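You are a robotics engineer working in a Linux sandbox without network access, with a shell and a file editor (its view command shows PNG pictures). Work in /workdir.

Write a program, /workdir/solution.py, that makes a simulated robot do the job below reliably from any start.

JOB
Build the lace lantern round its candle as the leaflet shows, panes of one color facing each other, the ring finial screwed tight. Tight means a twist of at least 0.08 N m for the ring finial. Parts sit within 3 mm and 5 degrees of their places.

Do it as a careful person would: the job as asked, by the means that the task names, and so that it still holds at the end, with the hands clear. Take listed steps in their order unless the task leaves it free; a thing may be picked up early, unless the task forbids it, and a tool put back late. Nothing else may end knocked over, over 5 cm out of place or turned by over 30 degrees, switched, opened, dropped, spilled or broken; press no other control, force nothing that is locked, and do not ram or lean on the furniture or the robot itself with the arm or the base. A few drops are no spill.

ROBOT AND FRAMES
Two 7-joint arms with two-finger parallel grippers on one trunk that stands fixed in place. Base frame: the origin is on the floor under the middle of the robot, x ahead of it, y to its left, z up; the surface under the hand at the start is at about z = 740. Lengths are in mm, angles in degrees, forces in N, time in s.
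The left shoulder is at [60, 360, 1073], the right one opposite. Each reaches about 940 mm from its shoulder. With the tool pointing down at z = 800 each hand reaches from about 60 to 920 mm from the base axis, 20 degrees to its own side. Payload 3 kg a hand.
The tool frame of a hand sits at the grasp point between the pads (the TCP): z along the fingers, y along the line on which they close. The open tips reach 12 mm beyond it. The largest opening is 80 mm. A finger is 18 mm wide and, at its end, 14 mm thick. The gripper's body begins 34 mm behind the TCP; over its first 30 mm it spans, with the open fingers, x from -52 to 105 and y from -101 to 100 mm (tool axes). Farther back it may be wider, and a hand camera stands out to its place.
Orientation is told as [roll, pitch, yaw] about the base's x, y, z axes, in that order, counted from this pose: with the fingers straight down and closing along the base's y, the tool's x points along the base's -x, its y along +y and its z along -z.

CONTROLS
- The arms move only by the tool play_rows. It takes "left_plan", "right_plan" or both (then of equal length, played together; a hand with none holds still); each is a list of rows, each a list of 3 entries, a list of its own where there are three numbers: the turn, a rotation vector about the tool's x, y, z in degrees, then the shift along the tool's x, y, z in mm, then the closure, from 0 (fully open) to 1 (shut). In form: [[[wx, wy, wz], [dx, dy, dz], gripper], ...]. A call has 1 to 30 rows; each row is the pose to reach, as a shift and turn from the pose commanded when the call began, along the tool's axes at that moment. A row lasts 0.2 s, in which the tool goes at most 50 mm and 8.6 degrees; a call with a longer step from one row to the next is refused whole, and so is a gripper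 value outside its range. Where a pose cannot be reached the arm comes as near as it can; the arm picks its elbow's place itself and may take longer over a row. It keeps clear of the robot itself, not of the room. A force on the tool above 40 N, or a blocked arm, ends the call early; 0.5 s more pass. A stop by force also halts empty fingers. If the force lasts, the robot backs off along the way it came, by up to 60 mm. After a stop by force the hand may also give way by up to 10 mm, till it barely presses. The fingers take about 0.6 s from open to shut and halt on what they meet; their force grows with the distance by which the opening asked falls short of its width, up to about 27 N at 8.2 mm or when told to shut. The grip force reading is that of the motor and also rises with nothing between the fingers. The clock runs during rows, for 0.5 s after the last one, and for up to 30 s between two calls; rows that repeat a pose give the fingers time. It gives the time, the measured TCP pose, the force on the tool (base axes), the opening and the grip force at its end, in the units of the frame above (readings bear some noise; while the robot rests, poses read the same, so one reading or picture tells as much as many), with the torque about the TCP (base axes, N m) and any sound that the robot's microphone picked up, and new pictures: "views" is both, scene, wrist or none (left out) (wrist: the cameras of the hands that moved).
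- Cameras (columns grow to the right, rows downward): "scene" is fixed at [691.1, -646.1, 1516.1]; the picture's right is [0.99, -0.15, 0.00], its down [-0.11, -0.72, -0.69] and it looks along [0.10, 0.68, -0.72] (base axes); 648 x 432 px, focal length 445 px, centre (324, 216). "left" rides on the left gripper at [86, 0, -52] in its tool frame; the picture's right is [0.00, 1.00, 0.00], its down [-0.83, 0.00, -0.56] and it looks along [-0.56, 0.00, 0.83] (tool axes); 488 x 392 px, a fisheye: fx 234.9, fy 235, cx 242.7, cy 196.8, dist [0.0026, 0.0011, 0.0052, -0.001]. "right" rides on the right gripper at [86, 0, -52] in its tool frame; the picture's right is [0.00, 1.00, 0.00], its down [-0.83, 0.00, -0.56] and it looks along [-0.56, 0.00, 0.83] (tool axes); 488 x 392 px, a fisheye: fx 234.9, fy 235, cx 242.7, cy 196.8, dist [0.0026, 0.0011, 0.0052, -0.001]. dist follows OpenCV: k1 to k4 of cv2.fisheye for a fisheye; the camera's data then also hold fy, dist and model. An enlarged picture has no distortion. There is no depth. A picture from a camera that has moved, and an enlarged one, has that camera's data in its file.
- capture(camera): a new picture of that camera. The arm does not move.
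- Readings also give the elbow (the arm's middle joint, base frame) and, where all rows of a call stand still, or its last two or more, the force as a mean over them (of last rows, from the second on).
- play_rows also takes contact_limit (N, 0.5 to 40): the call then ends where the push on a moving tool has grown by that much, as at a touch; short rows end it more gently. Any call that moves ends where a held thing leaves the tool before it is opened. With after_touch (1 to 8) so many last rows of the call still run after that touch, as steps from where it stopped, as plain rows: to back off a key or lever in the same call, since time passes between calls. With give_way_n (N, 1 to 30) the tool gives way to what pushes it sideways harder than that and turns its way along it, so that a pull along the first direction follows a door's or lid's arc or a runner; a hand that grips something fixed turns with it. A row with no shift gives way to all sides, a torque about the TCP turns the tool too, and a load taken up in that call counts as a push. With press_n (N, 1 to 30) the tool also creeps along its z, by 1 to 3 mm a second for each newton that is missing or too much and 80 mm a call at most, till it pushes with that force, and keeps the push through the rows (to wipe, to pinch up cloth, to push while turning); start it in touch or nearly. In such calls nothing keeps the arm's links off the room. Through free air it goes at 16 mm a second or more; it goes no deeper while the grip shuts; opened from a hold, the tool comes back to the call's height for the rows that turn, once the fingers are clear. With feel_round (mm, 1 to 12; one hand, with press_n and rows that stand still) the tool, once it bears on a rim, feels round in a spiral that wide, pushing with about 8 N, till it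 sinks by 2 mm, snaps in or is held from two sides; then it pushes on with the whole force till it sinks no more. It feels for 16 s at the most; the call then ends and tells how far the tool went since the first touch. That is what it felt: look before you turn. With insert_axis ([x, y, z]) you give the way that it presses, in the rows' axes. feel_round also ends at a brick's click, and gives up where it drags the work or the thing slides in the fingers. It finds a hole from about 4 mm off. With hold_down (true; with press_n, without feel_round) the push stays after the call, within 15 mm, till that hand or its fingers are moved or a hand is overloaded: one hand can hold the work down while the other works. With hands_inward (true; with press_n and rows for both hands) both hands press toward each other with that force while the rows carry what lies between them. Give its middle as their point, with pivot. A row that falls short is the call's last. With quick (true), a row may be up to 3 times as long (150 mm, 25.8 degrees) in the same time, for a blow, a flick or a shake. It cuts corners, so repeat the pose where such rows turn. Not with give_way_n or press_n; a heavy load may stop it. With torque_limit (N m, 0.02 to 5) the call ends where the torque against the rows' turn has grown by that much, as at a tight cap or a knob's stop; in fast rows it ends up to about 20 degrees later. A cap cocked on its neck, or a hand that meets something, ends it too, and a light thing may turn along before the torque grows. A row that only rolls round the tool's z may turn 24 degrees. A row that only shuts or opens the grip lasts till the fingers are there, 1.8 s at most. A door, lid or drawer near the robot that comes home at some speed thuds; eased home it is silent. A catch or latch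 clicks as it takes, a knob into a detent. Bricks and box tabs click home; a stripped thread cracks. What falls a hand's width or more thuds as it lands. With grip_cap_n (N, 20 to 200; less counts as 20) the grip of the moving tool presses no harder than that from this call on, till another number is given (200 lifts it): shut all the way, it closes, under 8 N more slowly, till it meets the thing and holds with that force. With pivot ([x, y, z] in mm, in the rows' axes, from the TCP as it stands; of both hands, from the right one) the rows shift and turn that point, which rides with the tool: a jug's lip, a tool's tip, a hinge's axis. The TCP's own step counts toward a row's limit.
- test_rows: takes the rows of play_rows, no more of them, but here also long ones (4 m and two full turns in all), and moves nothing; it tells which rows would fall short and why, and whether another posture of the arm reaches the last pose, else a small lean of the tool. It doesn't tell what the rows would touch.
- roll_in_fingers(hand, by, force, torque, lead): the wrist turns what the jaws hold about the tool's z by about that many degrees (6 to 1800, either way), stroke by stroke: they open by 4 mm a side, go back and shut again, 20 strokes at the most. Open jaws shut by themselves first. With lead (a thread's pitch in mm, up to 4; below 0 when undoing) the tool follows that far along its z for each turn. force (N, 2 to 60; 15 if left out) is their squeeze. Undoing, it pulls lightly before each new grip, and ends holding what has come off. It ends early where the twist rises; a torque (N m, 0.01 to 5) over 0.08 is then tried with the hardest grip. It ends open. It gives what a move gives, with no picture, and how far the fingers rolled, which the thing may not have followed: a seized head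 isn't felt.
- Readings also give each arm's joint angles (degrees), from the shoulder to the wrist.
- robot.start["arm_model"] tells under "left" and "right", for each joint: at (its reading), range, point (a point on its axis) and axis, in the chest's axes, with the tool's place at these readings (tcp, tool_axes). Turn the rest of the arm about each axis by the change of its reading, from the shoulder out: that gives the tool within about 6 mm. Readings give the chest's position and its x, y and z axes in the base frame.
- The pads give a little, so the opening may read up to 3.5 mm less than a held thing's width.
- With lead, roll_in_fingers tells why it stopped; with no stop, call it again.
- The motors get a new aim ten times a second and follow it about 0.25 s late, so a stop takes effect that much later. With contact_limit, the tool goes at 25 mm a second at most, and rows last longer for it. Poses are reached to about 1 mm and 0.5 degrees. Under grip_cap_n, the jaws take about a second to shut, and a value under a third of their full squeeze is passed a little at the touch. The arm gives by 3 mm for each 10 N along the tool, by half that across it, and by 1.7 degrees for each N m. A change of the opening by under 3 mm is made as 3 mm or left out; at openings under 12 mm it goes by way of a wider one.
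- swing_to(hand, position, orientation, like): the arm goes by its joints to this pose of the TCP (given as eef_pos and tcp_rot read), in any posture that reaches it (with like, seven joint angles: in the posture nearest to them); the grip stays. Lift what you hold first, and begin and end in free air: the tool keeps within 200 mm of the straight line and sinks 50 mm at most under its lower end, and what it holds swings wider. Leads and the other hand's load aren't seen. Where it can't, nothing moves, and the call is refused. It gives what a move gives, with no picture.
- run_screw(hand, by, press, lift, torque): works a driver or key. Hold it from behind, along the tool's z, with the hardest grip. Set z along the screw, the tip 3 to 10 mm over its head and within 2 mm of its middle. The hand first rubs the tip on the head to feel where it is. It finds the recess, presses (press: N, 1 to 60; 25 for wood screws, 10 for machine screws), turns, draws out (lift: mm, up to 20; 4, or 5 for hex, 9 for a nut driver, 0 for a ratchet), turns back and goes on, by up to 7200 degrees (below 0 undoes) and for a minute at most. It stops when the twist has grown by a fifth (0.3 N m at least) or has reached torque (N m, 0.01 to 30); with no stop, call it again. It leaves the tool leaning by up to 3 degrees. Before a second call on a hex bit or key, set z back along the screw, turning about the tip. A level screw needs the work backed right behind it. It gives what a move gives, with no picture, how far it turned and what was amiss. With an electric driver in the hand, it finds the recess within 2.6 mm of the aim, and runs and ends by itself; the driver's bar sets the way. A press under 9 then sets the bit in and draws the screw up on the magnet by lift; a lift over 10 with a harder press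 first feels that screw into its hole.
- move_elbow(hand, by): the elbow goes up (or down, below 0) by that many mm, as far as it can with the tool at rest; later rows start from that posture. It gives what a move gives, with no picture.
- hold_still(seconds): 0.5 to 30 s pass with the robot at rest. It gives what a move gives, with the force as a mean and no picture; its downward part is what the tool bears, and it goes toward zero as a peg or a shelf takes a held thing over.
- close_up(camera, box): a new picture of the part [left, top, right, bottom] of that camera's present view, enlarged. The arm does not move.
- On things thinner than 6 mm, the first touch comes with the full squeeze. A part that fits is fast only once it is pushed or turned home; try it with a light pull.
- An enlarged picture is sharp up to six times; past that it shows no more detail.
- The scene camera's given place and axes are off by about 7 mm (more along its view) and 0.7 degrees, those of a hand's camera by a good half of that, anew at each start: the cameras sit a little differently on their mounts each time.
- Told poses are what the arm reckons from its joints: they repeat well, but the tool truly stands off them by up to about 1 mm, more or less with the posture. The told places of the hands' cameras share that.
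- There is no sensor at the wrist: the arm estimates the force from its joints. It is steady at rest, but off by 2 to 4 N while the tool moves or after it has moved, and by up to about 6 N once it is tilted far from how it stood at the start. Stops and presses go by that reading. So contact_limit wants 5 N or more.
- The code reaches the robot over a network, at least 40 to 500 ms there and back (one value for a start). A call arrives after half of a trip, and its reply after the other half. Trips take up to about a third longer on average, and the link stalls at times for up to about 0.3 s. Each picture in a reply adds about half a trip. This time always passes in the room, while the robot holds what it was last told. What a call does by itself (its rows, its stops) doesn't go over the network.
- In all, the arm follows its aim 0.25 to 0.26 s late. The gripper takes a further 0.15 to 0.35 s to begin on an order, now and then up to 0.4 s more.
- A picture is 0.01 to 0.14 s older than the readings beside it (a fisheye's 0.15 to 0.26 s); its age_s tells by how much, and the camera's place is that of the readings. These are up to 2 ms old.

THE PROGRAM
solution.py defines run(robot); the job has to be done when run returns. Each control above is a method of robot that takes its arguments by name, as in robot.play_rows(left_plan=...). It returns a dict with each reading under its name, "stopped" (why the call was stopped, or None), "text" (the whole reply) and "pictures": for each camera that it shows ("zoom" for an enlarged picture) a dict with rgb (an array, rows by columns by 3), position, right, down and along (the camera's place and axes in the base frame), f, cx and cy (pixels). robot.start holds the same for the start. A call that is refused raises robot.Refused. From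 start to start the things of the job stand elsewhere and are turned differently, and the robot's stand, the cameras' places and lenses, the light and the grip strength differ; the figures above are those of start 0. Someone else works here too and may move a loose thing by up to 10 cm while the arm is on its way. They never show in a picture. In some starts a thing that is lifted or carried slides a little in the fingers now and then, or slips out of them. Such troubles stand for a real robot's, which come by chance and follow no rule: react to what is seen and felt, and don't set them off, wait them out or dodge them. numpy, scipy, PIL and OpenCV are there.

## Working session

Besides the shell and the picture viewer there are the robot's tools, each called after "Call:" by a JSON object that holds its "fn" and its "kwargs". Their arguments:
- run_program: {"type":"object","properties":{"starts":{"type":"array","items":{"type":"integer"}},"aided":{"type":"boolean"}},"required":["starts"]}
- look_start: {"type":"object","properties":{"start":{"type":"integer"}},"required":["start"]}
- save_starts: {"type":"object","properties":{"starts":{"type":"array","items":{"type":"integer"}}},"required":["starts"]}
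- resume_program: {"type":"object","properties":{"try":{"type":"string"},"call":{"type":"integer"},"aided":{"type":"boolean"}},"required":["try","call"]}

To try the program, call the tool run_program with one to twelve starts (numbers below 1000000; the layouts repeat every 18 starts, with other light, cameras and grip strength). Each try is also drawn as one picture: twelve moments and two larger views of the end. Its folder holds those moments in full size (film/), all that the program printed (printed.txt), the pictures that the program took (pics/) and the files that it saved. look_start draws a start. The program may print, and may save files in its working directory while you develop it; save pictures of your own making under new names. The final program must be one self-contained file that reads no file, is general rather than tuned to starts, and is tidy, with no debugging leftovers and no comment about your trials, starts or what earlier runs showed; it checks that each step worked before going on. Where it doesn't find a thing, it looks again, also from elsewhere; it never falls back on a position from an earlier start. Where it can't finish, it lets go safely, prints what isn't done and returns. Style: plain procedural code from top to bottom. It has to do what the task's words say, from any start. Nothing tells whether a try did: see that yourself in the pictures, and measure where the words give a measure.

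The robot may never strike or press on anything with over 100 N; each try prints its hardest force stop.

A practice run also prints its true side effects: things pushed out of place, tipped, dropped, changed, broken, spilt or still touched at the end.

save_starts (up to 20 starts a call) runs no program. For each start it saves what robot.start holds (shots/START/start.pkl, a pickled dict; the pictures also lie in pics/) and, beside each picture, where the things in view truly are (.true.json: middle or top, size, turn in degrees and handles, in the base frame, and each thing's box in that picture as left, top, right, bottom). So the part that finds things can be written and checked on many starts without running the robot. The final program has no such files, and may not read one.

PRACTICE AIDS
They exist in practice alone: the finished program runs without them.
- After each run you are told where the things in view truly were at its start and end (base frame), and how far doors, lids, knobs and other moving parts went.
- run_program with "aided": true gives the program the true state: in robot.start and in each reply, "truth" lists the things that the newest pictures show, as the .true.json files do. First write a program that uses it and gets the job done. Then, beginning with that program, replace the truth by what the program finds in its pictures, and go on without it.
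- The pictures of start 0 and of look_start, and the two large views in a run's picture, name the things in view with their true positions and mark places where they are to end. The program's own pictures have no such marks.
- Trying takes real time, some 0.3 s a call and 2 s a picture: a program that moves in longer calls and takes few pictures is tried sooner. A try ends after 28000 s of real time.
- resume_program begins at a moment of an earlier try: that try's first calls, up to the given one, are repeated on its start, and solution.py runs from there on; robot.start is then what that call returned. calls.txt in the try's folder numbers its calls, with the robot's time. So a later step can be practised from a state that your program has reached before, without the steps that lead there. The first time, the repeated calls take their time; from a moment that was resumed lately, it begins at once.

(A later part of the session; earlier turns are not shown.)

```bash
cd /workdir; cat src/c_motion.py src/d_vision.py
```

```text
# ---------------------------------------------------------------- the arms

LINK = {}                              # the robot and its latest readings
AT = {}                                # where each tool is
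OPENING = {}                           # the opening last asked of each gripper
BIAS = {}                              # what a pose reading lacks to agree with the camera's place
WORLD = {}                             # the pose of each thing found
HELD = {}                              # for a hand that holds a part: its name and its pose in the tool frame
GRIPPED = {}                           # the width of what each hand gripped last
ROUTE = {}                             # for each part: where it was taken from, then where it was going
TRIED = []                             # the grasps used so far on parts that were not parked: name, hand, grasp
SHORT = "it fell short"


def call(control, **arguments):
    try:
        reply = getattr(LINK["robot"], control)(**arguments)
    except LINK["robot"].Refused as refusal:
        raise Trouble("%s was refused: %s" % (control, refusal))
    LINK.update({k: v for k, v in reply.items() if k.startswith(HANDS)})
    return reply


def told(hand):
    pose = np.eye(4)
    pose[:3, :3] = Rotation.from_euler("xyz", LINK[hand + "_tcp_rot"], degrees=True).as_matrix()
    pose[:3, 3] = np.array(LINK[hand + "_eef_pos"]) + BIAS[hand]
    return pose @ DOWN


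def note(hand, tool):
    AT[hand] = tool
    if hand in HELD:
        WORLD[HELD[hand][0]] = tool @ HELD[hand][1]


def width(hand):
    return LINK[hand + "_gripper_width"]


def shoulder(hand):
    return np.array([60.0, 360.0 * SIDE[hand], 1073.0])


def bearing(hand, point):
    return np.degrees(np.arctan2(point[1] - shoulder(hand)[1], point[0] - shoulder(hand)[0]))


def split(hand, tool):
    """A tool pose as place, lean (a level rotation vector) and yaw within the wrist's range."""
    axis = np.cross(-UP, tool[:3, 2])
    lean = unit(axis) * np.degrees(np.arctan2(norm(axis), -tool[2, 2]))
    middle = bearing(hand, tool[:3, 3]) - 45 * SIDE[hand]
    yaw = (yaw_of(pose_of(turn=-lean) @ tool @ DOWN) - middle + 180) % 360 - 180 + middle
    return np.r_[tool[:3, 3], lean, yaw]


def join(parts):
    return pose_of(parts[:3], parts[3:6]) @ spin(z=parts[6]) @ DOWN


def way(hand, start, goal, speed=220.0):
    """Poses, one a row, that lead smoothly from start to goal."""
    a, b = split(hand, start), split(hand, goal)
    rows = max(norm((b - a)[:3]) / (speed * 0.2), (norm((b - a)[3:6]) + abs(b[6] - a[6])) / 8.0)
    if rows < 0.02:
        return [goal]
    ramp = int(min(3, np.ceil(2 * rows)))
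    pace = np.convolve(np.ones(int(np.ceil(rows))), np.ones(ramp))
    return [join(a + (b - a) * s) for s in np.cumsum(pace) / pace.sum()]


def play(paths, **options):
    """Plays a list of poses for each hand named; gives the reason for an early end, or None."""
    count = max(len(path) for path in paths.values())
    paths = {hand: path + path[-1:] * (count - len(path)) for hand, path in paths.items()}
    done = 0
    while done < count:
        end = min(count, done + 30)
        while any(gap(AT[hand], pose)[1] > 170 for hand in paths for pose in paths[hand][done:end]):
            end -= 1
        plans = {}
        for hand, path in paths.items():
            steps = [inv(AT[hand]) @ pose for pose in path[done:end]]
            plans[hand + "_plan"] = [[turn_of(s).tolist(), s[:3, 3].tolist(), 1 - OPENING[hand] / 80] for s in steps]
        stopped = call("play_rows", **plans, **options)["stopped"]
        for hand, path in paths.items():
            distance, angle = gap(told(hand), path[end - 1])
            if not stopped and (distance > 3 or angle > 2):
                stopped = SHORT
            note(hand, told(hand) if stopped else path[end - 1])
        if stopped:
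            return stopped
        done = end
    return None


def go(hand, *goals, speed=220.0):
    """Moves through free air by way of the given poses."""
    path = []
    for goal in goals:
        path += way(hand, path[-1] if path else AT[hand], goal, speed)
    stopped = play({hand: path})
    if stopped == SHORT and gap(AT[hand], goals[-1])[0] < 15:
        stopped = play({hand: way(hand, AT[hand], goals[-1], 60)})
    if stopped:
        raise Trouble("the %s hand was stopped on its way: %s" % (hand, stopped))


def feel(hand, goal, speed=20.0, limit=8.0):
    """Moves slowly toward a pose and stops at a touch; gives the distance that was left."""
    play({hand: way(hand, AT[hand], goal, speed)}, contact_limit=limit)
    return gap(told(hand), goal)[0]


def jaws(hand, opening):
    OPENING[hand] = float(np.clip(opening, 0, 80))
    play({hand: [AT[hand]]})
    return width(hand)


# ---------------------------------------------------------------- pictures

LENS = {}                              # each hand camera's fisheye data
EYE = {}                               # each hand camera's true pose on its tool


def camera_pose(picture):
    u, _, vt = np.linalg.svd(np.c_[picture["right"], picture["down"], picture["along"]])
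    pose = move(*picture["position"])
    pose[:3, :3] = u @ vt
    return pose


def photo(hand, points, margin=4.0):
    """An enlarged picture from a hand's camera that takes in the given points."""
    lens = LENS[hand]
    seen = carry(inv(AT[hand] @ EYE[hand]), points).reshape(-1, 3)
    angle = np.minimum(np.arctan2(norm(seen[:, :2], axis=1), seen[:, 2]), 0.85)
    pixels = unit(seen[:, :2]) * angle[:, None] * lens["f"] + [lens["cx"], lens["cy"]]
    size = np.array(lens["rgb"].shape[1::-1], float)
    middle = (pixels.min(0) + pixels.max(0)) / 2
    half = np.maximum(np.ptp(pixels, axis=0) / 2 + margin, 32)
    box = np.r_[np.clip(middle - half, 0, size - 40), np.clip(middle + half, 40, size)]
    picture = call("close_up", camera=hand, box=box.tolist())["pictures"]["zoom"]
    note(hand, camera_pose(picture) @ inv(MOUNT))
    return {"image": picture["rgb"].astype(np.float32), "f": picture["f"], "hand": hand, "tool": AT[hand],
            "centre": np.array([picture["cx"], picture["cy"]]) - 0.5, "width": width(hand)}


def wake(robot):
    for record in (LINK, WORLD, HELD, ROUTE, TRIED, SEATED, TINT, MAT):
        record.clear()
    LINK.update(robot.start, robot=robot)
    for hand in HANDS:
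        LENS[hand] = robot.start["pictures"][hand]
        AT[hand] = camera_pose(LENS[hand]) @ inv(MOUNT)
        BIAS[hand] = AT[hand][:3, 3] - robot.start[hand + "_eef_pos"]
        EYE[hand] = MOUNT
        OPENING[hand] = 80.0


# ---------------------------------------------------------------- seeing edges

TINT = {}                              # the mat's colour in each hand's camera
MAT = {}                               # the outline of the mat
TABLE = 740.0


def eye_of(view):
    return view["tool"] @ EYE[view["hand"]]


def project(view, points):
    seen = carry(inv(eye_of(view)), points)
    return view["f"] * seen[..., :2] / np.maximum(seen[..., 2:], 1.0) + view["centre"]


def rays(view, pixels):
    return np.c_[(pixels - view["centre"]) / view["f"], np.ones(len(pixels))] @ eye_of(view)[:3, :3].T


def within(view, pixels, border=4):
    return ((pixels > border) & (pixels < np.array(view["image"].shape[1::-1]) - 1 - border)).all(-1)


def hidden(points, eye, solid, pose, grown):
    """Which points the solids of a model, grown by so much, hide from the eye."""
    points, eye = carry(inv(pose), points), carry(inv(pose), eye)
    result = np.zeros(len(points), bool)
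    for faces in solid["faces"]:
        near = points @ faces[:, :3].T + faces[:, 3] - grown
        slope = (eye - points) @ faces[:, :3].T + 1e-9
        enter = np.where(slope < 0, -near / slope, 0).max(1).clip(0)
        result |= enter < np.where(slope > 0, -near / slope, 1).min(1).clip(None, 1)
    return result


def things(*but):
    return [(shape(name), pose) for name, pose in WORLD.items() if name not in but]


def screens(view, others):
    """What may stand between the camera and a thing: the hand and these others."""
    if "fingers" not in view:
        view["fingers"] = finger_model(view["width"])
    return [(view["fingers"], view["tool"])] + others


def outline(view, solid, pose, others):
    """The edge samples of a model that the view shows: points, pixels and normals in the picture."""
    edges, eye = placed(pose, solid["edges"]), eye_of(view)[:3, 3]
    points, tangents, radius = edges[:, :3], edges[:, 3:6], edges[:, 6:]
    toward = eye - points
    across = toward - tangents * (toward * tangents).sum(1, keepdims=True)
    sine = np.clip(radius / norm(across, axis=1, keepdims=True), -0.9, 0.9)
    points = points + radius * (sine * unit(across) + np.sqrt(1 - sine ** 2) * np.cross(tangents, unit(across)))
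    keep = within(view, project(view, points)) & (norm(across, axis=1) > 0.2 * norm(toward, axis=1))
    keep &= (points - eye) @ eye_of(view)[:3, 2] > 20
    for other, place, grown in [(solid, pose, -0.25)] + [(other, place, 1.0) for other, place in others]:
        keep[keep] = ~hidden(points[keep], eye, other, place, grown)
    pixels = project(view, points[keep])
    along = unit(project(view, points[keep] + 0.1 * tangents[keep]) - pixels)
    return points[keep], pixels, np.c_[along[:, 1], -along[:, 0]]


def nearest_edges(view, pixels, normals, reach):
    """For each pixel the clearest edge within reach along its normal, and whether there is one."""
    steps = np.arange(-np.ceil(reach.max()) - 3, np.ceil(reach.max()) + 3.1, 0.5)
    along, profile = np.c_[-normals[:, 1], normals[:, 0]], 0
    for k in (-2, -1, 0, 1, 2):
        at = (pixels[:, None] + steps[:, None] * normals[:, None] + k * along[:, None]).astype(np.float32)
        profile = profile + cv2.remap(view["image"], at, None, cv2.INTER_CUBIC, borderMode=cv2.BORDER_REPLICATE) / 5
    slope = 2 * norm(gaussian_filter1d(profile, 1.4, axis=1, order=1), axis=2)
    peak = (slope >= np.roll(slope, 1, 1)) & (slope > np.roll(slope, -1, 1)) & (abs(steps) <= reach[:, None])
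    worth = peak * (slope > 2.5) * slope / (slope + 15) * np.exp(-(steps / reach[:, None]) ** 2)
    best, row = worth.argmax(1).clip(1, len(steps) - 2), np.arange(len(pixels))
    before, at, after = slope[row, best - 1], slope[row, best], slope[row, best + 1]
    offset = steps[best] + 0.25 * np.clip((before - after) / np.minimum(before - 2 * at + after, -1e-6), -2, 2)
    return pixels + offset[:, None] * normals, worth[row, best] > 0


def sightings(view, solid, pose, others, reach):
    """A row for each edge sample in view: point, normal and offset of the plane it is seen in, noise, found."""
    points, pixels, normals = outline(view, solid, pose, others)
    if not len(points):
        return np.zeros((0, 9))
    eye = eye_of(view)[:3, 3]
    pixel = (points - eye) @ eye_of(view)[:3, 2] / view["f"]
    seen, found = nearest_edges(view, pixels, normals, np.clip(reach / pixel, 1.5 + reach / 2, 25))
    planes = unit(np.cross(rays(view, seen), rays(view, seen + np.c_[-normals[:, 1], normals[:, 0]])))
    return np.c_[points, planes, planes @ eye, np.hypot(0.25 * pixel, 0.15), found]


def fit(views, solid, pose, spread, others=None, pivot=None, start=None, reaches=(2.5, 1.6, 1.0, 0.6, 0.6)):
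    """Draws a model onto the edges in the views; gives its pose and the share of its edges that were found.

    It may shift along and turn about the axes of pivot by about spread. The others may hide it.
    """
    pivot = move(*pose[:3, 3]) if pivot is None else pivot
    prior, pose, share = pose, pose if start is None else start, 0.0
    for reach in reaches:
        rows = np.vstack([sightings(v, solid, pose, [] if others is None else screens(v, others), reach)
                          for v in views])
        count, rows = len(rows), rows[rows[:, 8] > 0]
        if len(rows) < 12:
            return pose, 0.0
        own, planes, noise = carry(inv(pose), rows[:, :3]), rows[:, 3:6], rows[:, 7]
        for _ in range(4):
            points = carry(pose, own)
            error = (points * planes).sum(1) - rows[:, 6]
            weight = min(1, 20 / len(rows)) / noise ** 2 / (1 + (error / (noise + reach / 5)) ** 2) ** 2
            levers = np.cross(points - pivot[:3, 3], planes) * np.pi / 180
            slopes = np.c_[planes @ pivot[:3, :3], levers @ pivot[:3, :3]]
            moved = inv(pivot) @ pose @ inv(prior) @ pivot
            stiffness = 1 / np.square(spread)
            step = np.linalg.solve(slopes.T * weight @ slopes + np.diag(stiffness),
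                                   -slopes.T @ (weight * error) - stiffness * np.r_[moved[:3, 3], turn_of(moved)])
            pose = pivot @ pose_of(step[:3], step[3:]) @ inv(pivot) @ pose
        share = (abs(error) < 2.5 * noise).sum() / count
    return pose, share


def best_fit(views, solid, pose, spread, others, pivot, moves):
    """Fits a model from where it is thought to be, and from where one of these moves matches it best."""
    start = moves[sum(match(view, solid, pose, screens(view, others), moves, 1.5) for view in views).argmax()]
    near, far = [fit(views, solid, first @ pose, spread, others, first @ pivot) for first in (np.eye(4), start)]
    return far if far[1] > near[1] + 0.03 else near


def edge_maps(view, shrink):
    """How clearly an edge runs through each pixel of the shrunk picture, for eight directions."""
    if ("edges", shrink) not in view:
        image = cv2.resize(view["image"], None, fx=1 / shrink, fy=1 / shrink, interpolation=cv2.INTER_AREA)
        dx, dy = cv2.Sobel(image, -1, 1, 0) / 8, cv2.Sobel(image, -1, 0, 1) / 8
        slopes = np.array([norm(dx * np.cos(a) + dy * np.sin(a), axis=2) for a in np.arange(8) * np.pi / 8], "f4")
        clear = np.maximum(slopes - 1.5 * np.roll(slopes, 4, 0) - 1, 0)
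        view["edges", shrink] = np.array([cv2.GaussianBlur(c / (c + 8), (0, 0), 0.6) for c in clear])
    return view["edges", shrink]


def match(view, solid, pose, others, moves, grain):
    """How well the model's edges meet the picture's after each of these small moves; grain is their spacing."""
    points, _, normals = outline(view, solid, pose, others)
    if len(points) < 12:
        return np.zeros(len(moves))
    skip = len(points) // 150 + 1
    points, normals = points[::skip], normals[::skip]
    pixel = np.median((points - eye_of(view)[:3, 3]) @ eye_of(view)[:3, 2]) / view["f"]
    shrink = int(np.clip(round(0.6 * grain / pixel), 1, 10))
    maps = edge_maps(view, shrink)
    direction = np.round(np.arctan2(normals[:, 1], normals[:, 0]) * 8 / np.pi).astype(int) % 8
    moved = points @ moves[:, :3, :3].transpose(0, 2, 1) + moves[:, None, :3, 3]
    at = ((project(view, moved) + 0.5) / shrink).astype(int).clip(0, np.array(maps.shape[:0:-1]) - 1)
    return maps[direction, at[..., 1], at[..., 0]].mean(1)


def nudges(pivot, *ranges):
    """All combinations of three shifts along and three turns about the axes of pivot, as moves."""
    grid = np.array(list(itertools.product(*ranges)), float)
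    moves = np.tile(np.eye(4), (len(grid), 1, 1))
    moves[:, :3, :3], moves[:, :3, 3] = Rotation.from_rotvec(grid[:, 3:], degrees=True).as_matrix(), grid[:, :3]
    return pivot @ moves @ inv(pivot)


def span(half, step):
    return np.arange(-(half // step), half // step + 1) * step


def distinct(poses, apart, count):
    """The first few of the poses that lie so far apart."""
    kept = []
    for pose in poses:
        if len(kept) < count and all(norm((pose - other)[:3, 3]) > apart for other in kept):
            kept.append(pose)
    return kept


def calibrate(hand, tilt=None):
    """Finds how the camera truly sits on the hand from where it sees the open fingers.

    With tilt, a level rotation vector, the camera is turned by just that and only its place is sought.
    """
    views = [photo(hand, carry(AT[hand], block((-9, 9), (side * 40, side * 58), (-8, 12))), 18) for side in (1, -1)]
    tool, fingers, eye = AT[hand], dict(finger_model(80), faces=[]), eye_of(views[0])
    pivot, prior, spread = move(*eye[:3, 3]), tool, (5, 5, 5, 0.4, 0.4, 0.4)
    if tilt is not None:
        prior, spread = pivot @ pose_of(turn=-tilt) @ inv(pivot) @ tool, (5, 5, 5, 0.01, 0.01, 0.4)
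    moves = nudges(eye, span(14, 1), span(14, 1), span(20, 2), [0], [0], [0])
    worth = sum(match(view, fingers, prior, [], moves, 1.0) for view in views)
    tries = [fit(views, fingers, prior, spread, pivot=pivot, start=start, reaches=(1.2, 0.8, 0.5, 0.4))
             for start in distinct(moves[np.argsort(-worth)[:500]] @ prior, 2.5, 14)]
    seen, share = max(tries, key=lambda result: result[1])
    if share > 0.85:
        EYE[hand] = inv(seen) @ eye
    return share > 0.85


# ---------------------------------------------------------------- finding things

def chroma(view):
    logs = np.log(cv2.GaussianBlur(view["image"], (0, 0), 0.8) + 3)
    return np.dstack([logs[..., 0] - logs[..., 1], logs[..., 2] - logs[..., 1]])


def learn_tint(view):
    values = chroma(view).reshape(-1, 2)
    bluish = (values[:, 1] - values[:, 0] > 0.12) & (values[:, 0] > -0.4)
    TINT[view["hand"]] = np.median(values[bluish if bluish.any() else ~bluish], axis=0)


def colours(view):
    """A mask for each colour, judged against that of the mat."""
    if "colours" not in view:
        red, blue = np.moveaxis(chroma(view) - TINT[view["hand"]], 2, 0)
        view["colours"] = {"mat": (abs(red) < 0.15) & (blue - red > -0.14) & (blue < 0.2),
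                           "white": (abs(red - 0.08) < 0.16) & (abs(blue + 0.22) < 0.15),
                           "brown": (red > 0.3) & (red < 0.7) & (blue < -0.35) & (blue > -0.95),
                           "yellow": (red > 0.02) & (red < 0.38) & (blue < -0.55) & (blue > -1.3),
                           "gold": (red > -0.03) & (blue < -0.5),
                           "teal": (red < -0.25) & (blue > -0.4), "pink": (red > 0.27) & (blue > -0.18)}
        view["colours"]["pane"] = view["colours"]["teal"] | view["colours"]["pink"]
    return view["colours"]


def shows(view, mask, points):
    pixels = project(view, points)
    inside = within(view, pixels, 0)
    at = np.where(inside[..., None], pixels + 0.5, 0).astype(int)
    return mask[at[..., 1], at[..., 0]] & inside


def cover(view, bodies):
    """The pixels that these models cover."""
    mask = np.zeros(view["image"].shape[:2], np.uint8)
    for solid, pose in bodies:
        for points in solid["solids"]:
            if (carry(inv(eye_of(view)) @ pose, points)[:, 2] > 5).all():
                cv2.fillConvexPoly(mask, cv2.convexHull(project(view, carry(pose, points)).round().astype("i4")), 1)
    return mask > 0


def likeness(view, name, pose):
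    """How far the colours inside and round a thing's outline agree with it being there, from 0 to 1."""
    solid, masks = shape(name), colours(view)
    inside = cover(view, [(solid, pose)])
    scale = view["f"] / norm(pose[:3, 3] - eye_of(view)[:3, 3])
    distance = cv2.distanceTransform((~inside).astype(np.uint8), cv2.DIST_L2, 3)
    halo = (distance > 1 + 1.5 * scale) & (distance < 2 + 5 * scale) & ~cover(view, screens(view, things(name)))
    whole = within(view, project(view, corners(name, pose)), 0).mean()
    tinted = shows(view, masks[solid["colour"]], carry(pose, solid["spots"])).mean()
    bare = masks["mat"][inside].sum() / (inside.sum() + 1)
    spill = masks[solid["colour"]][halo].sum() / (halo.sum() + inside.sum() / 20 + 1)
    return whole * np.sqrt(tinted) * (1 - bare) * (1 - spill)


def resting(name, tilt=0.0, roll=0.0, height=0.0):
    """A thing's pose when it rests tilted so, with its middle over the origin."""
    pose = spin(y=tilt) @ spin(z=roll)
    points = corners(name, pose)
    return move(*-(points.min(0) + points.max(0))[:2] / 2, height - points[:, 2].min()) @ pose


def rests(name):
    """The ways in which a thing may rest, each with the turn that its search must cover; the usual way first."""
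    if name == "lantern":
        return [(spin(z=yaw_of(WORLD[name]) - 45), 90)]
    standing, lying = (resting(name), shape(name)["period"]), (resting(name, 90), 180)
    return {"finial": [(resting(name, 103, 90), 360), standing],
            "socket": [standing, (lying[0], 360)], "candle": [standing, (lying[0], 360)],
            "post": [(resting(name, height=6), 90), standing, lying],
            "teal": [(resting(name, height=5), 180), lying], "pink": [(resting(name, height=5), 180), lying]
            }.get(kind(name), [standing])


def search(view, name, rest, period, cells):
    """The likeliest poses of a thing that rests so on one of these cells of the table."""
    solid, found = shape(name), []
    spots = carry(rest, solid["spots"])
    mask = colours(view)[solid["colour"]] & ~cover(view, screens(view, things(name)))
    breadth = np.ptp(corners(name, rest)[:, :2], axis=0).max()
    for yaw in np.arange(0, period or 1, np.clip(480 / breadth, 3, 10)):
        turned = carry(spin(z=yaw), spots)
        likely = cells[shows(view, mask, cells[:, None] + turned[[0, len(spots) // 2, -1]]).sum(1) > 1]
        share = shows(view, mask, likely[:, None] + turned).mean(1)
        likely, share = likely[share > 0.6], share[share > 0.6]
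        tiles = (likely[:, 0] // 60) * 1000 + likely[:, 1] // 60
        for tile in np.unique(tiles):
            places = likely[tiles == tile]
            moves = np.tile(np.eye(4), (len(places), 1, 1))
            moves[:, :3, 3] = places - places.mean(0)
            pose = move(*places.mean(0)) @ spin(z=yaw) @ rest
            worth = match(view, solid, pose, screens(view, []), moves, 3.0) * (0.5 + share[tiles == tile])
            found.append((worth.max(), moves[worth.argmax()] @ pose))
    return distinct([pose for _, pose in sorted(found, key=lambda item: -item[0])], 10, 4)


def grid(low, high, step):
    x, y = np.meshgrid(np.arange(low[0], high[0], step), np.arange(low[1], high[1], step), indexing="ij")
    return np.c_[x.ravel(), y.ravel(), np.full(x.size, TABLE)]


def largest_patch(cells, seen):
    """The cells of the largest patch that is marked on a grid."""
    marks = seen.reshape(len(np.unique(cells[:, 0])), -1).astype(np.uint8)
    labels = cv2.connectedComponents(cv2.morphologyEx(marks, cv2.MORPH_OPEN, np.ones((3, 3))))[1].ravel()
    return cells[(labels > 0) & (labels == np.bincount(labels, labels > 0).argmax())]


def find_mat(views):
    """Notes the outline of the mat that the work lies on."""
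    cells = grid((400, -800), (1200, 800), 4)
    patch = largest_patch(cells, np.any([shows(view, colours(view)["mat"], cells) for view in views], axis=0))
    if len(patch) < 1000:
        raise Trouble("the mat is not in view")
    MAT["sides"] = ConvexHull(patch[:, :2]).equations


def on_mat(points):
    """How far inside the mat's outline the points lie."""
    return -(points[..., :2] @ MAT["sides"][:, :2].T + MAT["sides"][:, 2]).max(-1)


def find_leaflet(views):
    """Notes the leaflet, which leans away from the robot, as something to keep clear of."""
    cells = grid((780, -800), (1100, 800), 4)
    white = np.any([shows(v, colours(v)["white"] & ~cover(v, screens(v, things())), cells) for v in views], axis=0)
    bare = np.any([shows(view, colours(view)["mat"], cells) for view in views], axis=0)
    paper = cv2.morphologyEx((white & ~bare).reshape(80, -1).astype(np.uint8), cv2.MORPH_CLOSE, np.ones((5, 5)))
    paper = cells[cv2.morphologyEx(paper, cv2.MORPH_OPEN, np.ones((6, 6))).ravel() > 0]
    paper = paper[on_mat(paper) > 25]
    if len(paper) > 50:
        foot = paper[ConvexHull(paper[:, :2]).vertices]
        MODELS["leaflet"], WORLD["leaflet"] = bulk(np.r_[foot, foot + [100, 0, 270], foot + [200, 0, 0]]), np.eye(4)


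def refine(views, name, pose, radius):
    """Looks for a resting thing within radius of a pose; gives its pose and how sure that is, from 0 to 1."""
    middle = move(*corners(name, pose).mean(0))
    turns = span(min(radius, 8), 2) if shape(name)["period"] or lean_of(pose) > 20 else [0]
    moves = nudges(middle, span(radius, 1.5), span(radius, 1.5), [0], [0], [0], turns)
    tilts = {"post": (0.7, 0.7), "teal": (0.3, 3), "pink": (0.3, 3)}.get(kind(name), (0.05, 0.05))
    pivot, tilts = (pose, tilts) if lean_of(pose) < 20 else (middle, (2, 2))
    pose, share = best_fit(views, shape(name), pose, (3, 3, 0.5, *tilts, 4), things(name), pivot, moves)
    return pose, share * max(likeness(view, name, pose) for view in views)


def candidates(views, name, ways):
    """Where a thing may be in wide views, the likeliest first: pose and the hand that saw it."""
    found, cells = [], grid((400, -800), (1100, 800), 3)
    for view, (rest, period) in itertools.product(views, ways):
        for pose in search(view, name, rest, period, cells[on_mat(cells) > -15]):
            pose, share = fit([view], shape(name), pose, (4, 4, 0.3, 0.2, 0.2, 5), things(name))
            found.append((share * likeness(view, name, pose), pose, view["hand"]))
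    return [(pose, hand) for worth, pose, hand in sorted(found, key=lambda item: -item[0]) if worth > 0.05]
```

```bash
cd /workdir; cat src/e_plan.py src/f_look.py
```

```text
# ---------------------------------------------------------------- planning

MOVABLE = ("finial", "candle", "socket", "roof", "frame")
SEATED = {}                            # the parts in place, each with its seat on the plinth

BODY = [((-34, 34), (-101, 101), (-105, -34)), ((-54, -34), (-55, 55), (-105, -38)),
        ((34, 108), (-28, 28), (-100, -38)), ((-58, 58), (-58, 58), (-250, -105))]
HAND = bulk(*[block(*box) for box in BODY])


def skin(box, step):
    points = block(*[np.linspace(low, high, int((high - low) / step) + 2) for low, high in box])
    return points[((points == points.min(0)) | (points == points.max(0))).any(1)]


BODY_POINTS = np.vstack([skin(box, step) for box, step in zip(BODY, (14, 14, 14, 28))])
FINGER_POINTS = np.r_[skin(((-8.5, 8.5), (0, 14), (-5, 11.5)), 8), block((-10, 0, 10), [21], [-12]),
                      block((-10, 0, 10), (14, 27), (-20, -30))]
BALL = np.vstack([disc(np.cos(a), np.sin(a), int(14 * np.cos(a)) + 1) for a in np.radians([-90, -65, -40, -15, 20])])


def clearance(points, obstacles, least=30.0):
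    for solid, pose in obstacles:
        own = carry(inv(pose), points)
        own = own[((own > solid["corners"].min(0) - least) & (own < solid["corners"].max(0) + least)).all(1)]
        for faces in solid["faces"] if len(own) else []:
            least = min(least, (own @ faces[:, :3].T + faces[:, 3]).max(1).min())
    return least


def wrist_of(hand, tool):
    """Where the wrist's axes meet while the forearm points at the shoulder."""
    axis = tool[:3, 2]
    toward = shoulder(hand) - tool[:3, 3]
    return tool[:3, 3] - 207 * axis + 88 * unit(toward - axis * (toward @ axis))


def room(hand, tool, opening, obstacles):
    """The free room round forearm and hand; the fingers, whose shape is known best, are granted 4 mm more."""
    finger = FINGER_POINTS + [0, opening / 2, 0]
    fingers, body = carry(tool, np.r_[finger, finger * [1, -1, 1]]), carry(tool, BODY_POINTS)
    if fingers[:, 2].min() < TABLE + 0.8:
        return 0.0
    wrist = wrist_of(hand, tool)
    back = unit(shoulder(hand) - wrist)
    inward = unit(np.cross(back, tool[:3, 2])) * SIDE[hand]
    arm = (wrist + np.array([0 * back, 65 * inward, 90 * back + 60 * inward]))[:, None] + 72 * BALL
    return min(clearance(fingers, obstacles) + 4, clearance(np.r_[body, np.vstack(arm)], obstacles),
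               body[:, 2].min() - TABLE)


def reach_left(hand, tool):
    return 719 - norm(shoulder(hand) - wrist_of(hand, tool))


def twist(hand, tool):
    """How far the wrist is turned from the middle of its range."""
    return split(hand, tool)[6] - bearing(hand, tool[:3, 3]) + 45 * SIDE[hand]


def spare(hand, tool):
    """What is left of the arm's reach in mm, or of its wrist's turn in half degrees."""
    return min(reach_left(hand, tool), 2 * (158 - abs(twist(hand, tool))))


def raised(pose, height):
    return move(z=height) @ pose


def burden(hand, tool, lift, opening, obstacles, limit=np.inf):
    """How awkward it is to come straight down to this pose from lift higher; infinite where it can't be done."""
    reach = min(spare(hand, tool), spare(hand, raised(tool, lift)))
    cost = lean_of(tool @ DOWN) / 8 + max(0, 35 - reach) / 4
    if reach < 4 or cost > limit:
        return np.inf
    free = min(room(hand, raised(tool, height), opening, obstacles) for height in np.linspace(0, lift, 4))
    return cost + max(0, 14 - free) / 2 if free > 4.9 else np.inf


GRIPS = {                              # width gripped, opening to come with, pads' middle on the part, yaw step, leans
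    "plinth": (34.5, 47, (0, 41.75, 14.5), 90, (0, 12)),
    "socket": (48, 62, (0, 0, 26), 20, (0, 10, 20, 30)),
    "candle": (36.6, 52, (0, 0, 38), 20, (0, 10, 20, 30)),
    "post": (18, 32, (0, 0, 122), 90, (0, 8, 16, 24)),
    "teal": (73, 80, (0, 0, 101), 180, (0, 6, 12, 18, 24)),
    "pink": (73, 80, (0, 0, 101), 180, (0, 6, 12, 18, 24)),
    "frame": (30, 43, (0, 42, 9), 90, (0, 10)),
    "roof": (24, 38, (0, 0, 46), 90, (0, 10)),
    "finial": (5.6, 24, (0, 0, 31), 180, (0,))}
SIDE_GRIPS = {                         # for a part that lies: width gripped, opening, place along the part
    "socket": (48, 62, 8), "candle": (36.6, 52, 12), "post": (18, 32, 75), "teal": (73, 80, 60), "pink": (73, 80, 60),
    "finial": (19.6, 36, 2.5)}


def tipped(pads, tip, side, lean):
    """The tool pose that brings the pads to this pose, tipped about their x, turned, and leant about their y."""
    return pads @ spin(x=tip) @ spin(z=side) @ spin(y=lean) @ DOWN @ move(z=-6)


def top_grasps(name, step=None, leans=None):
    """The grasps by which a part can be set in its seat: tool pose on the part, width and opening."""
    size, opening, point, usual_step, usual_leans = GRIPS[kind(name)]
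    leans = leans or usual_leans
    return [(tipped(spin(z=yaw) @ move(*point), 0, side, lean), size, opening)
            for yaw in range(0, 360, step or usual_step) for side in ((0, 180) if point[1] else (0,))
            for lean in sorted({*leans, *np.negative(leans)})]


def side_grasps(name, pose, sides=(0,)):
    """The grasps from above on a part that lies on its side; with side 0 the camera is at its foot."""
    size, opening, along = SIDE_GRIPS[kind(name)]
    grasps = []
    for side, lean in itertools.product(sides, (0, -12, 12, -24, 24, -36, 36)):
        tool = spin(z=np.degrees(np.arctan2(pose[1, 2], pose[0, 2])) + side) @ spin(y=lean) @ DOWN
        tool[:3, 3] = carry(pose, [0, 0, along])
        low = carry(tool, FINGER_POINTS)[:, 2].min()
        grasps.append((inv(pose) @ raised(tool, max(0, TABLE + 1.0 - low)), size, opening))
    return grasps


def usual_grasps(name, pose=None):
    pose = WORLD[name] if pose is None else pose
    return top_grasps(name) if lean_of(pose) < 20 else side_grasps(name, pose)


def other_grasps(name):
    """Awkward grasps that will do to move a part from a tight or far spot."""
    if not upright(name):
        hub = [(spin(z=flip) @ move(0, 4.5 + 0.16 * abs(lean), 5.9) @ spin(x=90) @ spin(z=side) @ spin(y=lean)
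                @ move(z=-12), 11.8, 30) for flip, side, lean in itertools.product((0, 180), (0, 180), (0, -12, 12))]
        return side_grasps(name, WORLD[name], [180]) + (hub if name == "finial" else [])
    if name == "socket":
        return top_grasps(name, 5, range(20, 57, 4)) + [
            (tipped(spin(z=yaw) @ move(0, 22.2, 25), -tip, side, lean), 5.6, 22)
            for yaw, tip, side, lean in itertools.product(range(0, 360, 8), range(12, 31, 3), (0, 180), (0, -12, 12))]
    if name == "candle":
        return top_grasps(name, 5, range(20, 57, 4)) + [
            (tipped(spin(z=yaw) @ move(z=38), tip, 0, lean), 36.6, 56)
            for yaw, tip, lean in itertools.product(range(0, 360, 10), (-24, -12, 12, 24), range(-44, 45, 11))]
    return []


def squared(grasp):
    """What becomes of a grasp from above once the pads have turned the part square to themselves."""
    tip = np.degrees(np.arcsin(grasp[2, 1])) if grasp[2, 2] < -0.7 else 0
    return grasp @ move(z=6) @ spin(x=tip) @ move(z=-6)


def upright(name):
    return lean_of(WORLD[name]) < 20


def lift_for(name):
    """How far above its grasp, or above where it is let go, the hand must be able to go straight up."""
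    return {"post": 90, "teal": 115, "pink": 115}.get(kind(name), 50)


def best_goal(hand, name, grasp, opening, goals, limit=np.inf):
    """Of the poses that a held part may go to, the one that suits its grasp best, and at what cost."""
    best, obstacles = (limit, None), things(name)
    for goal in goals:
        turning = abs(twist(hand, goal @ grasp)) / 200
        cost = turning + burden(hand, goal @ grasp, lift_for(name), opening, obstacles, best[0] - turning)
        if cost < best[0]:
            best = cost, goal
    return best


def plan(name, goals=None, grasps=None):
    """The easiest way to take a part and bring it to one of the goals: hand, grasp, width, opening and goal."""
    pose, obstacles, best, least = WORLD[name], things(name), None, np.inf
    grasps = sorted(usual_grasps(name) if grasps is None else grasps, key=lambda grasp: lean_of(pose @ grasp[0] @ DOWN))
    for (grasp, size, opening), hand in itertools.product(grasps, HANDS):
        cost = max(0, -SIDE[hand] * pose[1, 3]) / 100
        cost += 2 * sum((name, hand) == tried[:2] and norm((grasp - tried[2])[:3, :3]) < 0.3 for tried in TRIED)
        cost += burden(hand, pose @ grasp, lift_for(name), opening, obstacles, least - cost)
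        more, goal = 0, None
        if goals and cost < least:
            more, goal = best_goal(hand, name, squared(grasp), opening, goals, least - cost)
        if cost + more < least and (goal is not None or not goals):
            best, least = (hand, grasp, size, opening, goal), cost + more
    return best


def meeting(giver):
    """Where a hand can offer its part so that the other takes it by the top: pose, grasp, width and opening."""
    (name, held), options = HELD[giver], []
    for grasp, size, opening in top_grasps(name, leans=[0]):
        between = held @ grasp
        if kind(name) != "finial" and abs(between[1, 1]) < 0.98:
            continue
        down, across = unit(between[:3, 2] + UP), unit(between[:3, 2] - UP) * SIDE[giver]
        turned = np.eye(4)
        turned[:3, :3] = np.cross(across, -down), across, -down
        for azimuth in (0, 20, -20):
            tool = move(560, 0, 1020) @ spin(z=azimuth) @ turned
            cost = max(abs(twist(giver, tool)), abs(twist(OTHER[giver], tool @ between))) + abs(azimuth)
            options.append((cost, tool, grasp, size, opening))
    return min(options, key=lambda option: option[0])[1:]


def ground_gap(cells, outline, obstacles):
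    """For each cell, how far an outline laid on it stays from the obstacles, seen from above."""
    least = np.full(len(cells), 999.0)
    for solid, pose in obstacles:
        other = carry(pose, solid["corners"])[:, :2]
        sides = ConvexHull((other[:, None] - outline[None, :, :2]).reshape(-1, 2)).equations
        least = np.minimum(least, (cells[:, :2] @ sides[:, :2].T + sides[:, 2]).max(1))
    return least


def lantern_sites():
    """Poses for the plinth where both arms reach all of the lantern, the best first."""
    cells, sites = grid((560, -140), (790, 141), 8), []
    stretch = np.max([norm(cells[:, :2] - shoulder(hand)[:2], axis=1) for hand in HANDS], axis=0)
    for yaw in range(0, 90, 6):
        outline = corners("plinth", spin(z=yaw))
        cost = np.maximum(stretch, 725) + np.maximum(0, stretch - 750) * 2
        cost[(stretch > 775) | (on_mat(cells[:, None] + outline).min(1) < 8)] = np.inf
        for name, pose in WORLD.items():
            if name != "plinth":
                free = ground_gap(cells, outline, [(shape(name), pose)])
                shifting = {"finial": 15, "candle": 40, "socket": 40, "roof": 70, "frame": 90}.get(name, np.inf)
                cost += np.where(free < 9, shifting, np.maximum(0, 25 - free) * (name != "finial"))
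        sites += [(cost[k], move(*cells[k]) @ spin(z=yaw)) for k in np.argsort(cost)[:3] if cost[k] < np.inf]
    return [pose for _, pose in sorted(sites, key=lambda site: site[0])]


def parking_places(name, keep_off):
    """Free poses on the mat for a part as it rests now, the nearest first."""
    points = corners(name, WORLD[name])
    rest = move(*-points.mean(0)[:2], -points[:, 2].min()) @ WORLD[name]
    cells, places = grid((540, -560), (880, 561), 20), []
    for yaw in range(0, shape(name)["period"] * (1 if upright(name) else 2) or 1, 30):
        outline = corners(name, spin(z=yaw) @ rest)
        free = ground_gap(cells, outline, things(name) + keep_off)
        cost = norm(cells[:, :2] - WORLD[name][:2, 3], axis=1) + 5 * np.maximum(0, 35 - free)
        cost[(free < 14) | (on_mat(cells[:, None] + outline).min(1) < 8)] = np.inf
        places += [(cost[k], move(*cells[k]) @ spin(z=yaw) @ rest) for k in np.argsort(cost)[:25] if cost[k] < np.inf]
    return [pose for _, pose in sorted(places, key=lambda place: place[0])]


def site_gap(name, pose, site):
    return ground_gap(np.zeros((1, 3)), corners(name, pose), [(MODELS["tower"], site)])[0]


def handy(name, pose, site, limit=7.0):
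    """Whether a part at this pose can be taken with ease while the lantern stands at the site."""
    obstacles = things(name, "plinth", "lantern") + [(MODELS["tower"], site)]
    return any(burden(hand, pose @ grasp, lift_for(name), opening, obstacles, limit) < limit
               for grasp, _, opening in usual_grasps(name, pose) for hand in HANDS)


def alike(name, pose):
    """The poses in which a part looks and fits the same."""
    step = 20 if name in ("socket", "candle", "finial") else shape(name)["period"]
    return [pose @ spin(z=yaw) for yaw in range(0, 360, step)] if lean_of(pose) < 20 else [pose]


# ---------------------------------------------------------------- getting about and looking

LOOKOUTS = [{"left": (640, 190), "right": (640, -230)}, {"left": (600, 330), "right": (600, -60)},
            {"left": (690, 40), "right": (690, -400)}]
SURE, CERTAIN = 0.3, 0.6               # the scores from which a thing counts as seen, and as beyond doubt


def in_reach(hand, tool):
    """A pose drawn toward the shoulder till the arm reaches it."""
    while reach_left(hand, tool) < 8:
        tool = move(*5 * unit((shoulder(hand) - tool[:3, 3]) * [1, 1, 0])) @ tool
    return tool


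def travel(hand, goal):
    """Goes up, over and down, just so high that the hand and its load pass over everything."""
    name, held = HELD.get(hand, (None, None))
    obstacles = things(name)
    load = carry(held, skin(np.percentile(shape(name)["corners"], (0, 100), axis=0).T, 15)) if name else FINGER_POINTS
    if gap(AT[hand], goal)[0] < 15 and gap(AT[hand], goal)[1] < 10:
        return go(hand, goal, speed=100)
    for height in np.arange(min(max(AT[hand][2, 3], goal[2, 3]), 1100), 1101, 12):
        ends = [in_reach(hand, raised(tool, max(0, height - tool[2, 3]))) for tool in (AT[hand], goal)]
        if all(room(hand, tool, OPENING[hand] if not name else width(hand), obstacles) > 20
               and clearance(carry(tool, load), obstacles) > 24 and carry(tool, load)[:, 2].min() > TABLE + 25
               for tool in ends + way(hand, *ends, 100)):
            break
    return go(hand, *ends, goal)


def stand_by(hand):
    goal = join([500, 400 * SIDE[hand], 1090, 0, 0, 0, 0])
    if gap(AT[hand], goal)[0] > 10:
        travel(hand, goal)


def wide_views(places):
    """A wide picture of the mat from each hand, taken above these places."""
    goals = {hand: join([*places[hand], 1120, 0, 12, 0, 0]) for hand in HANDS}
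    for hand in HANDS:
        go(hand, in_reach(hand, raised(AT[hand], max(0, 1080 - AT[hand][2, 3]))))
    if play({hand: way(hand, AT[hand], goals[hand]) for hand in HANDS}):
        raise Trouble("the hands did not get to their lookouts")
    return [photo(hand, block((x - 100, x + 340), (y - 330, y + 330), [TABLE])) for hand, (x, y) in places.items()]


def inspect(hand, name, pose, radius=9.0):
    """Looks closely where a thing should be; gives the picture, the thing's pose and how sure that is."""
    view = photo(hand, corners(name, pose)[:, None] + 1.5 * radius * np.array([[1, 1, 0], [-1, -1, 0]]))
    return (view, *refine([view], name, pose, radius))


def sight(hand, name, pose, radius=9.0):
    """Notes the pose of a thing that should be within radius of this one; gives the picture."""
    view, pose, sure = inspect(hand, name, pose, radius)
    if sure < SURE:
        raise Trouble("the %s is not where it should be" % name)
    WORLD[name] = pose
    return view


def weigh(name, options, scores):
    """Inspects poses, each by its hand, till one is beyond doubt; notes the best so far and its score."""
    for pose, hand in options:
        if scores[name] < CERTAIN:
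            _, pose, sure = inspect(hand, name, pose)
            if sure > scores[name]:
                WORLD[name], scores[name] = pose, sure


def best_placed(views, pose):
    """The hand whose wide view has a pose nearest to its middle."""
    return min(views, key=lambda view: norm(project(view, pose[:3, 3]) - view["centre"]))["hand"]


def find(names):
    """Looks for things where they were, then all over the mat, from one lookout after another.

    Gives the wide pictures taken and the names not found.
    """
    scores, pictures, known = dict.fromkeys(names, SURE), [], bool(WORLD)
    for places in LOOKOUTS:
        views = wide_views(places)
        pictures += views
        if not MAT:
            for view in views:
                learn_tint(view)
            find_mat(views)
        for name in names if known else []:
            weigh(name, [(pose, best_placed(views, pose)) for pose in [WORLD[name], *ROUTE.get(name, [])]], scores)
        for name in names:
            if scores[name] < CERTAIN:
                weigh(name, candidates(views, name, rests(name)[:None if known else 1])[:4], scores)
        if min(scores.values()) >= CERTAIN:
            break
    return pictures, [name for name in names if scores[name] == SURE]


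def level(hand):
    """Trims the tilt of a hand's camera against the level plinth, and then its place against the fingers."""
    travel(hand, in_reach(hand, join([*WORLD["plinth"][:2, 3] - [50, -40 * SIDE[hand]], 960, 0, 5, 0, 0])))
    view, pose, sure = inspect(hand, "plinth", WORLD["plinth"], 14)
    seen, share = fit([view], shape("plinth"), pose, (3, 3, 3, 1, 1, 1), things("plinth"))
    trusted = sure > SURE and share > 0.6 and lean_of(seen) < 2
    if not calibrate(hand, np.degrees(np.cross(seen[:3, 2], UP)) if trusted else None):
        print("The %s camera could not be checked against its fingers." % hand)


def unpack_racks(views):
    """Notes the posts and panes in their racks one by one, the panes by their colours."""
    posts, panes = WORLD.pop("postrack"), WORLD.pop("panerack")
    WORLD.update(poststand=posts, panestand=panes)
    for k, seat in enumerate(MODELS["postrack"]["seats"]):
        WORLD["post %d" % k] = posts @ seat
    seats = [panes @ seat for seat in MODELS["panerack"]["seats"]]
    face = block([0], np.linspace(-34, 34, 18), (107, 103, 99))
    tealness = [sum(shows(view, colours(view)["teal"], carry(seat, face)).mean()
                    - shows(view, colours(view)["pink"], carry(seat, face)).mean() for view in views) for seat in seats]
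    for k, name in zip(np.argsort(tealness), ("pink 0", "pink 1", "teal 0", "teal 1")):
        WORLD[name] = seats[k]


def survey():
    for hand in HANDS:
        calibrate(hand)
    views, missing = find(["plinth", "frame", "roof", "postrack", "panerack", "candle", "socket", "finial"])
    if missing:
        raise Trouble("not found: " + ", ".join(missing))
    find_leaflet(views)
    unpack_racks(views)
    for hand in HANDS:
        stand_by(OTHER[hand])
        level(hand)
```

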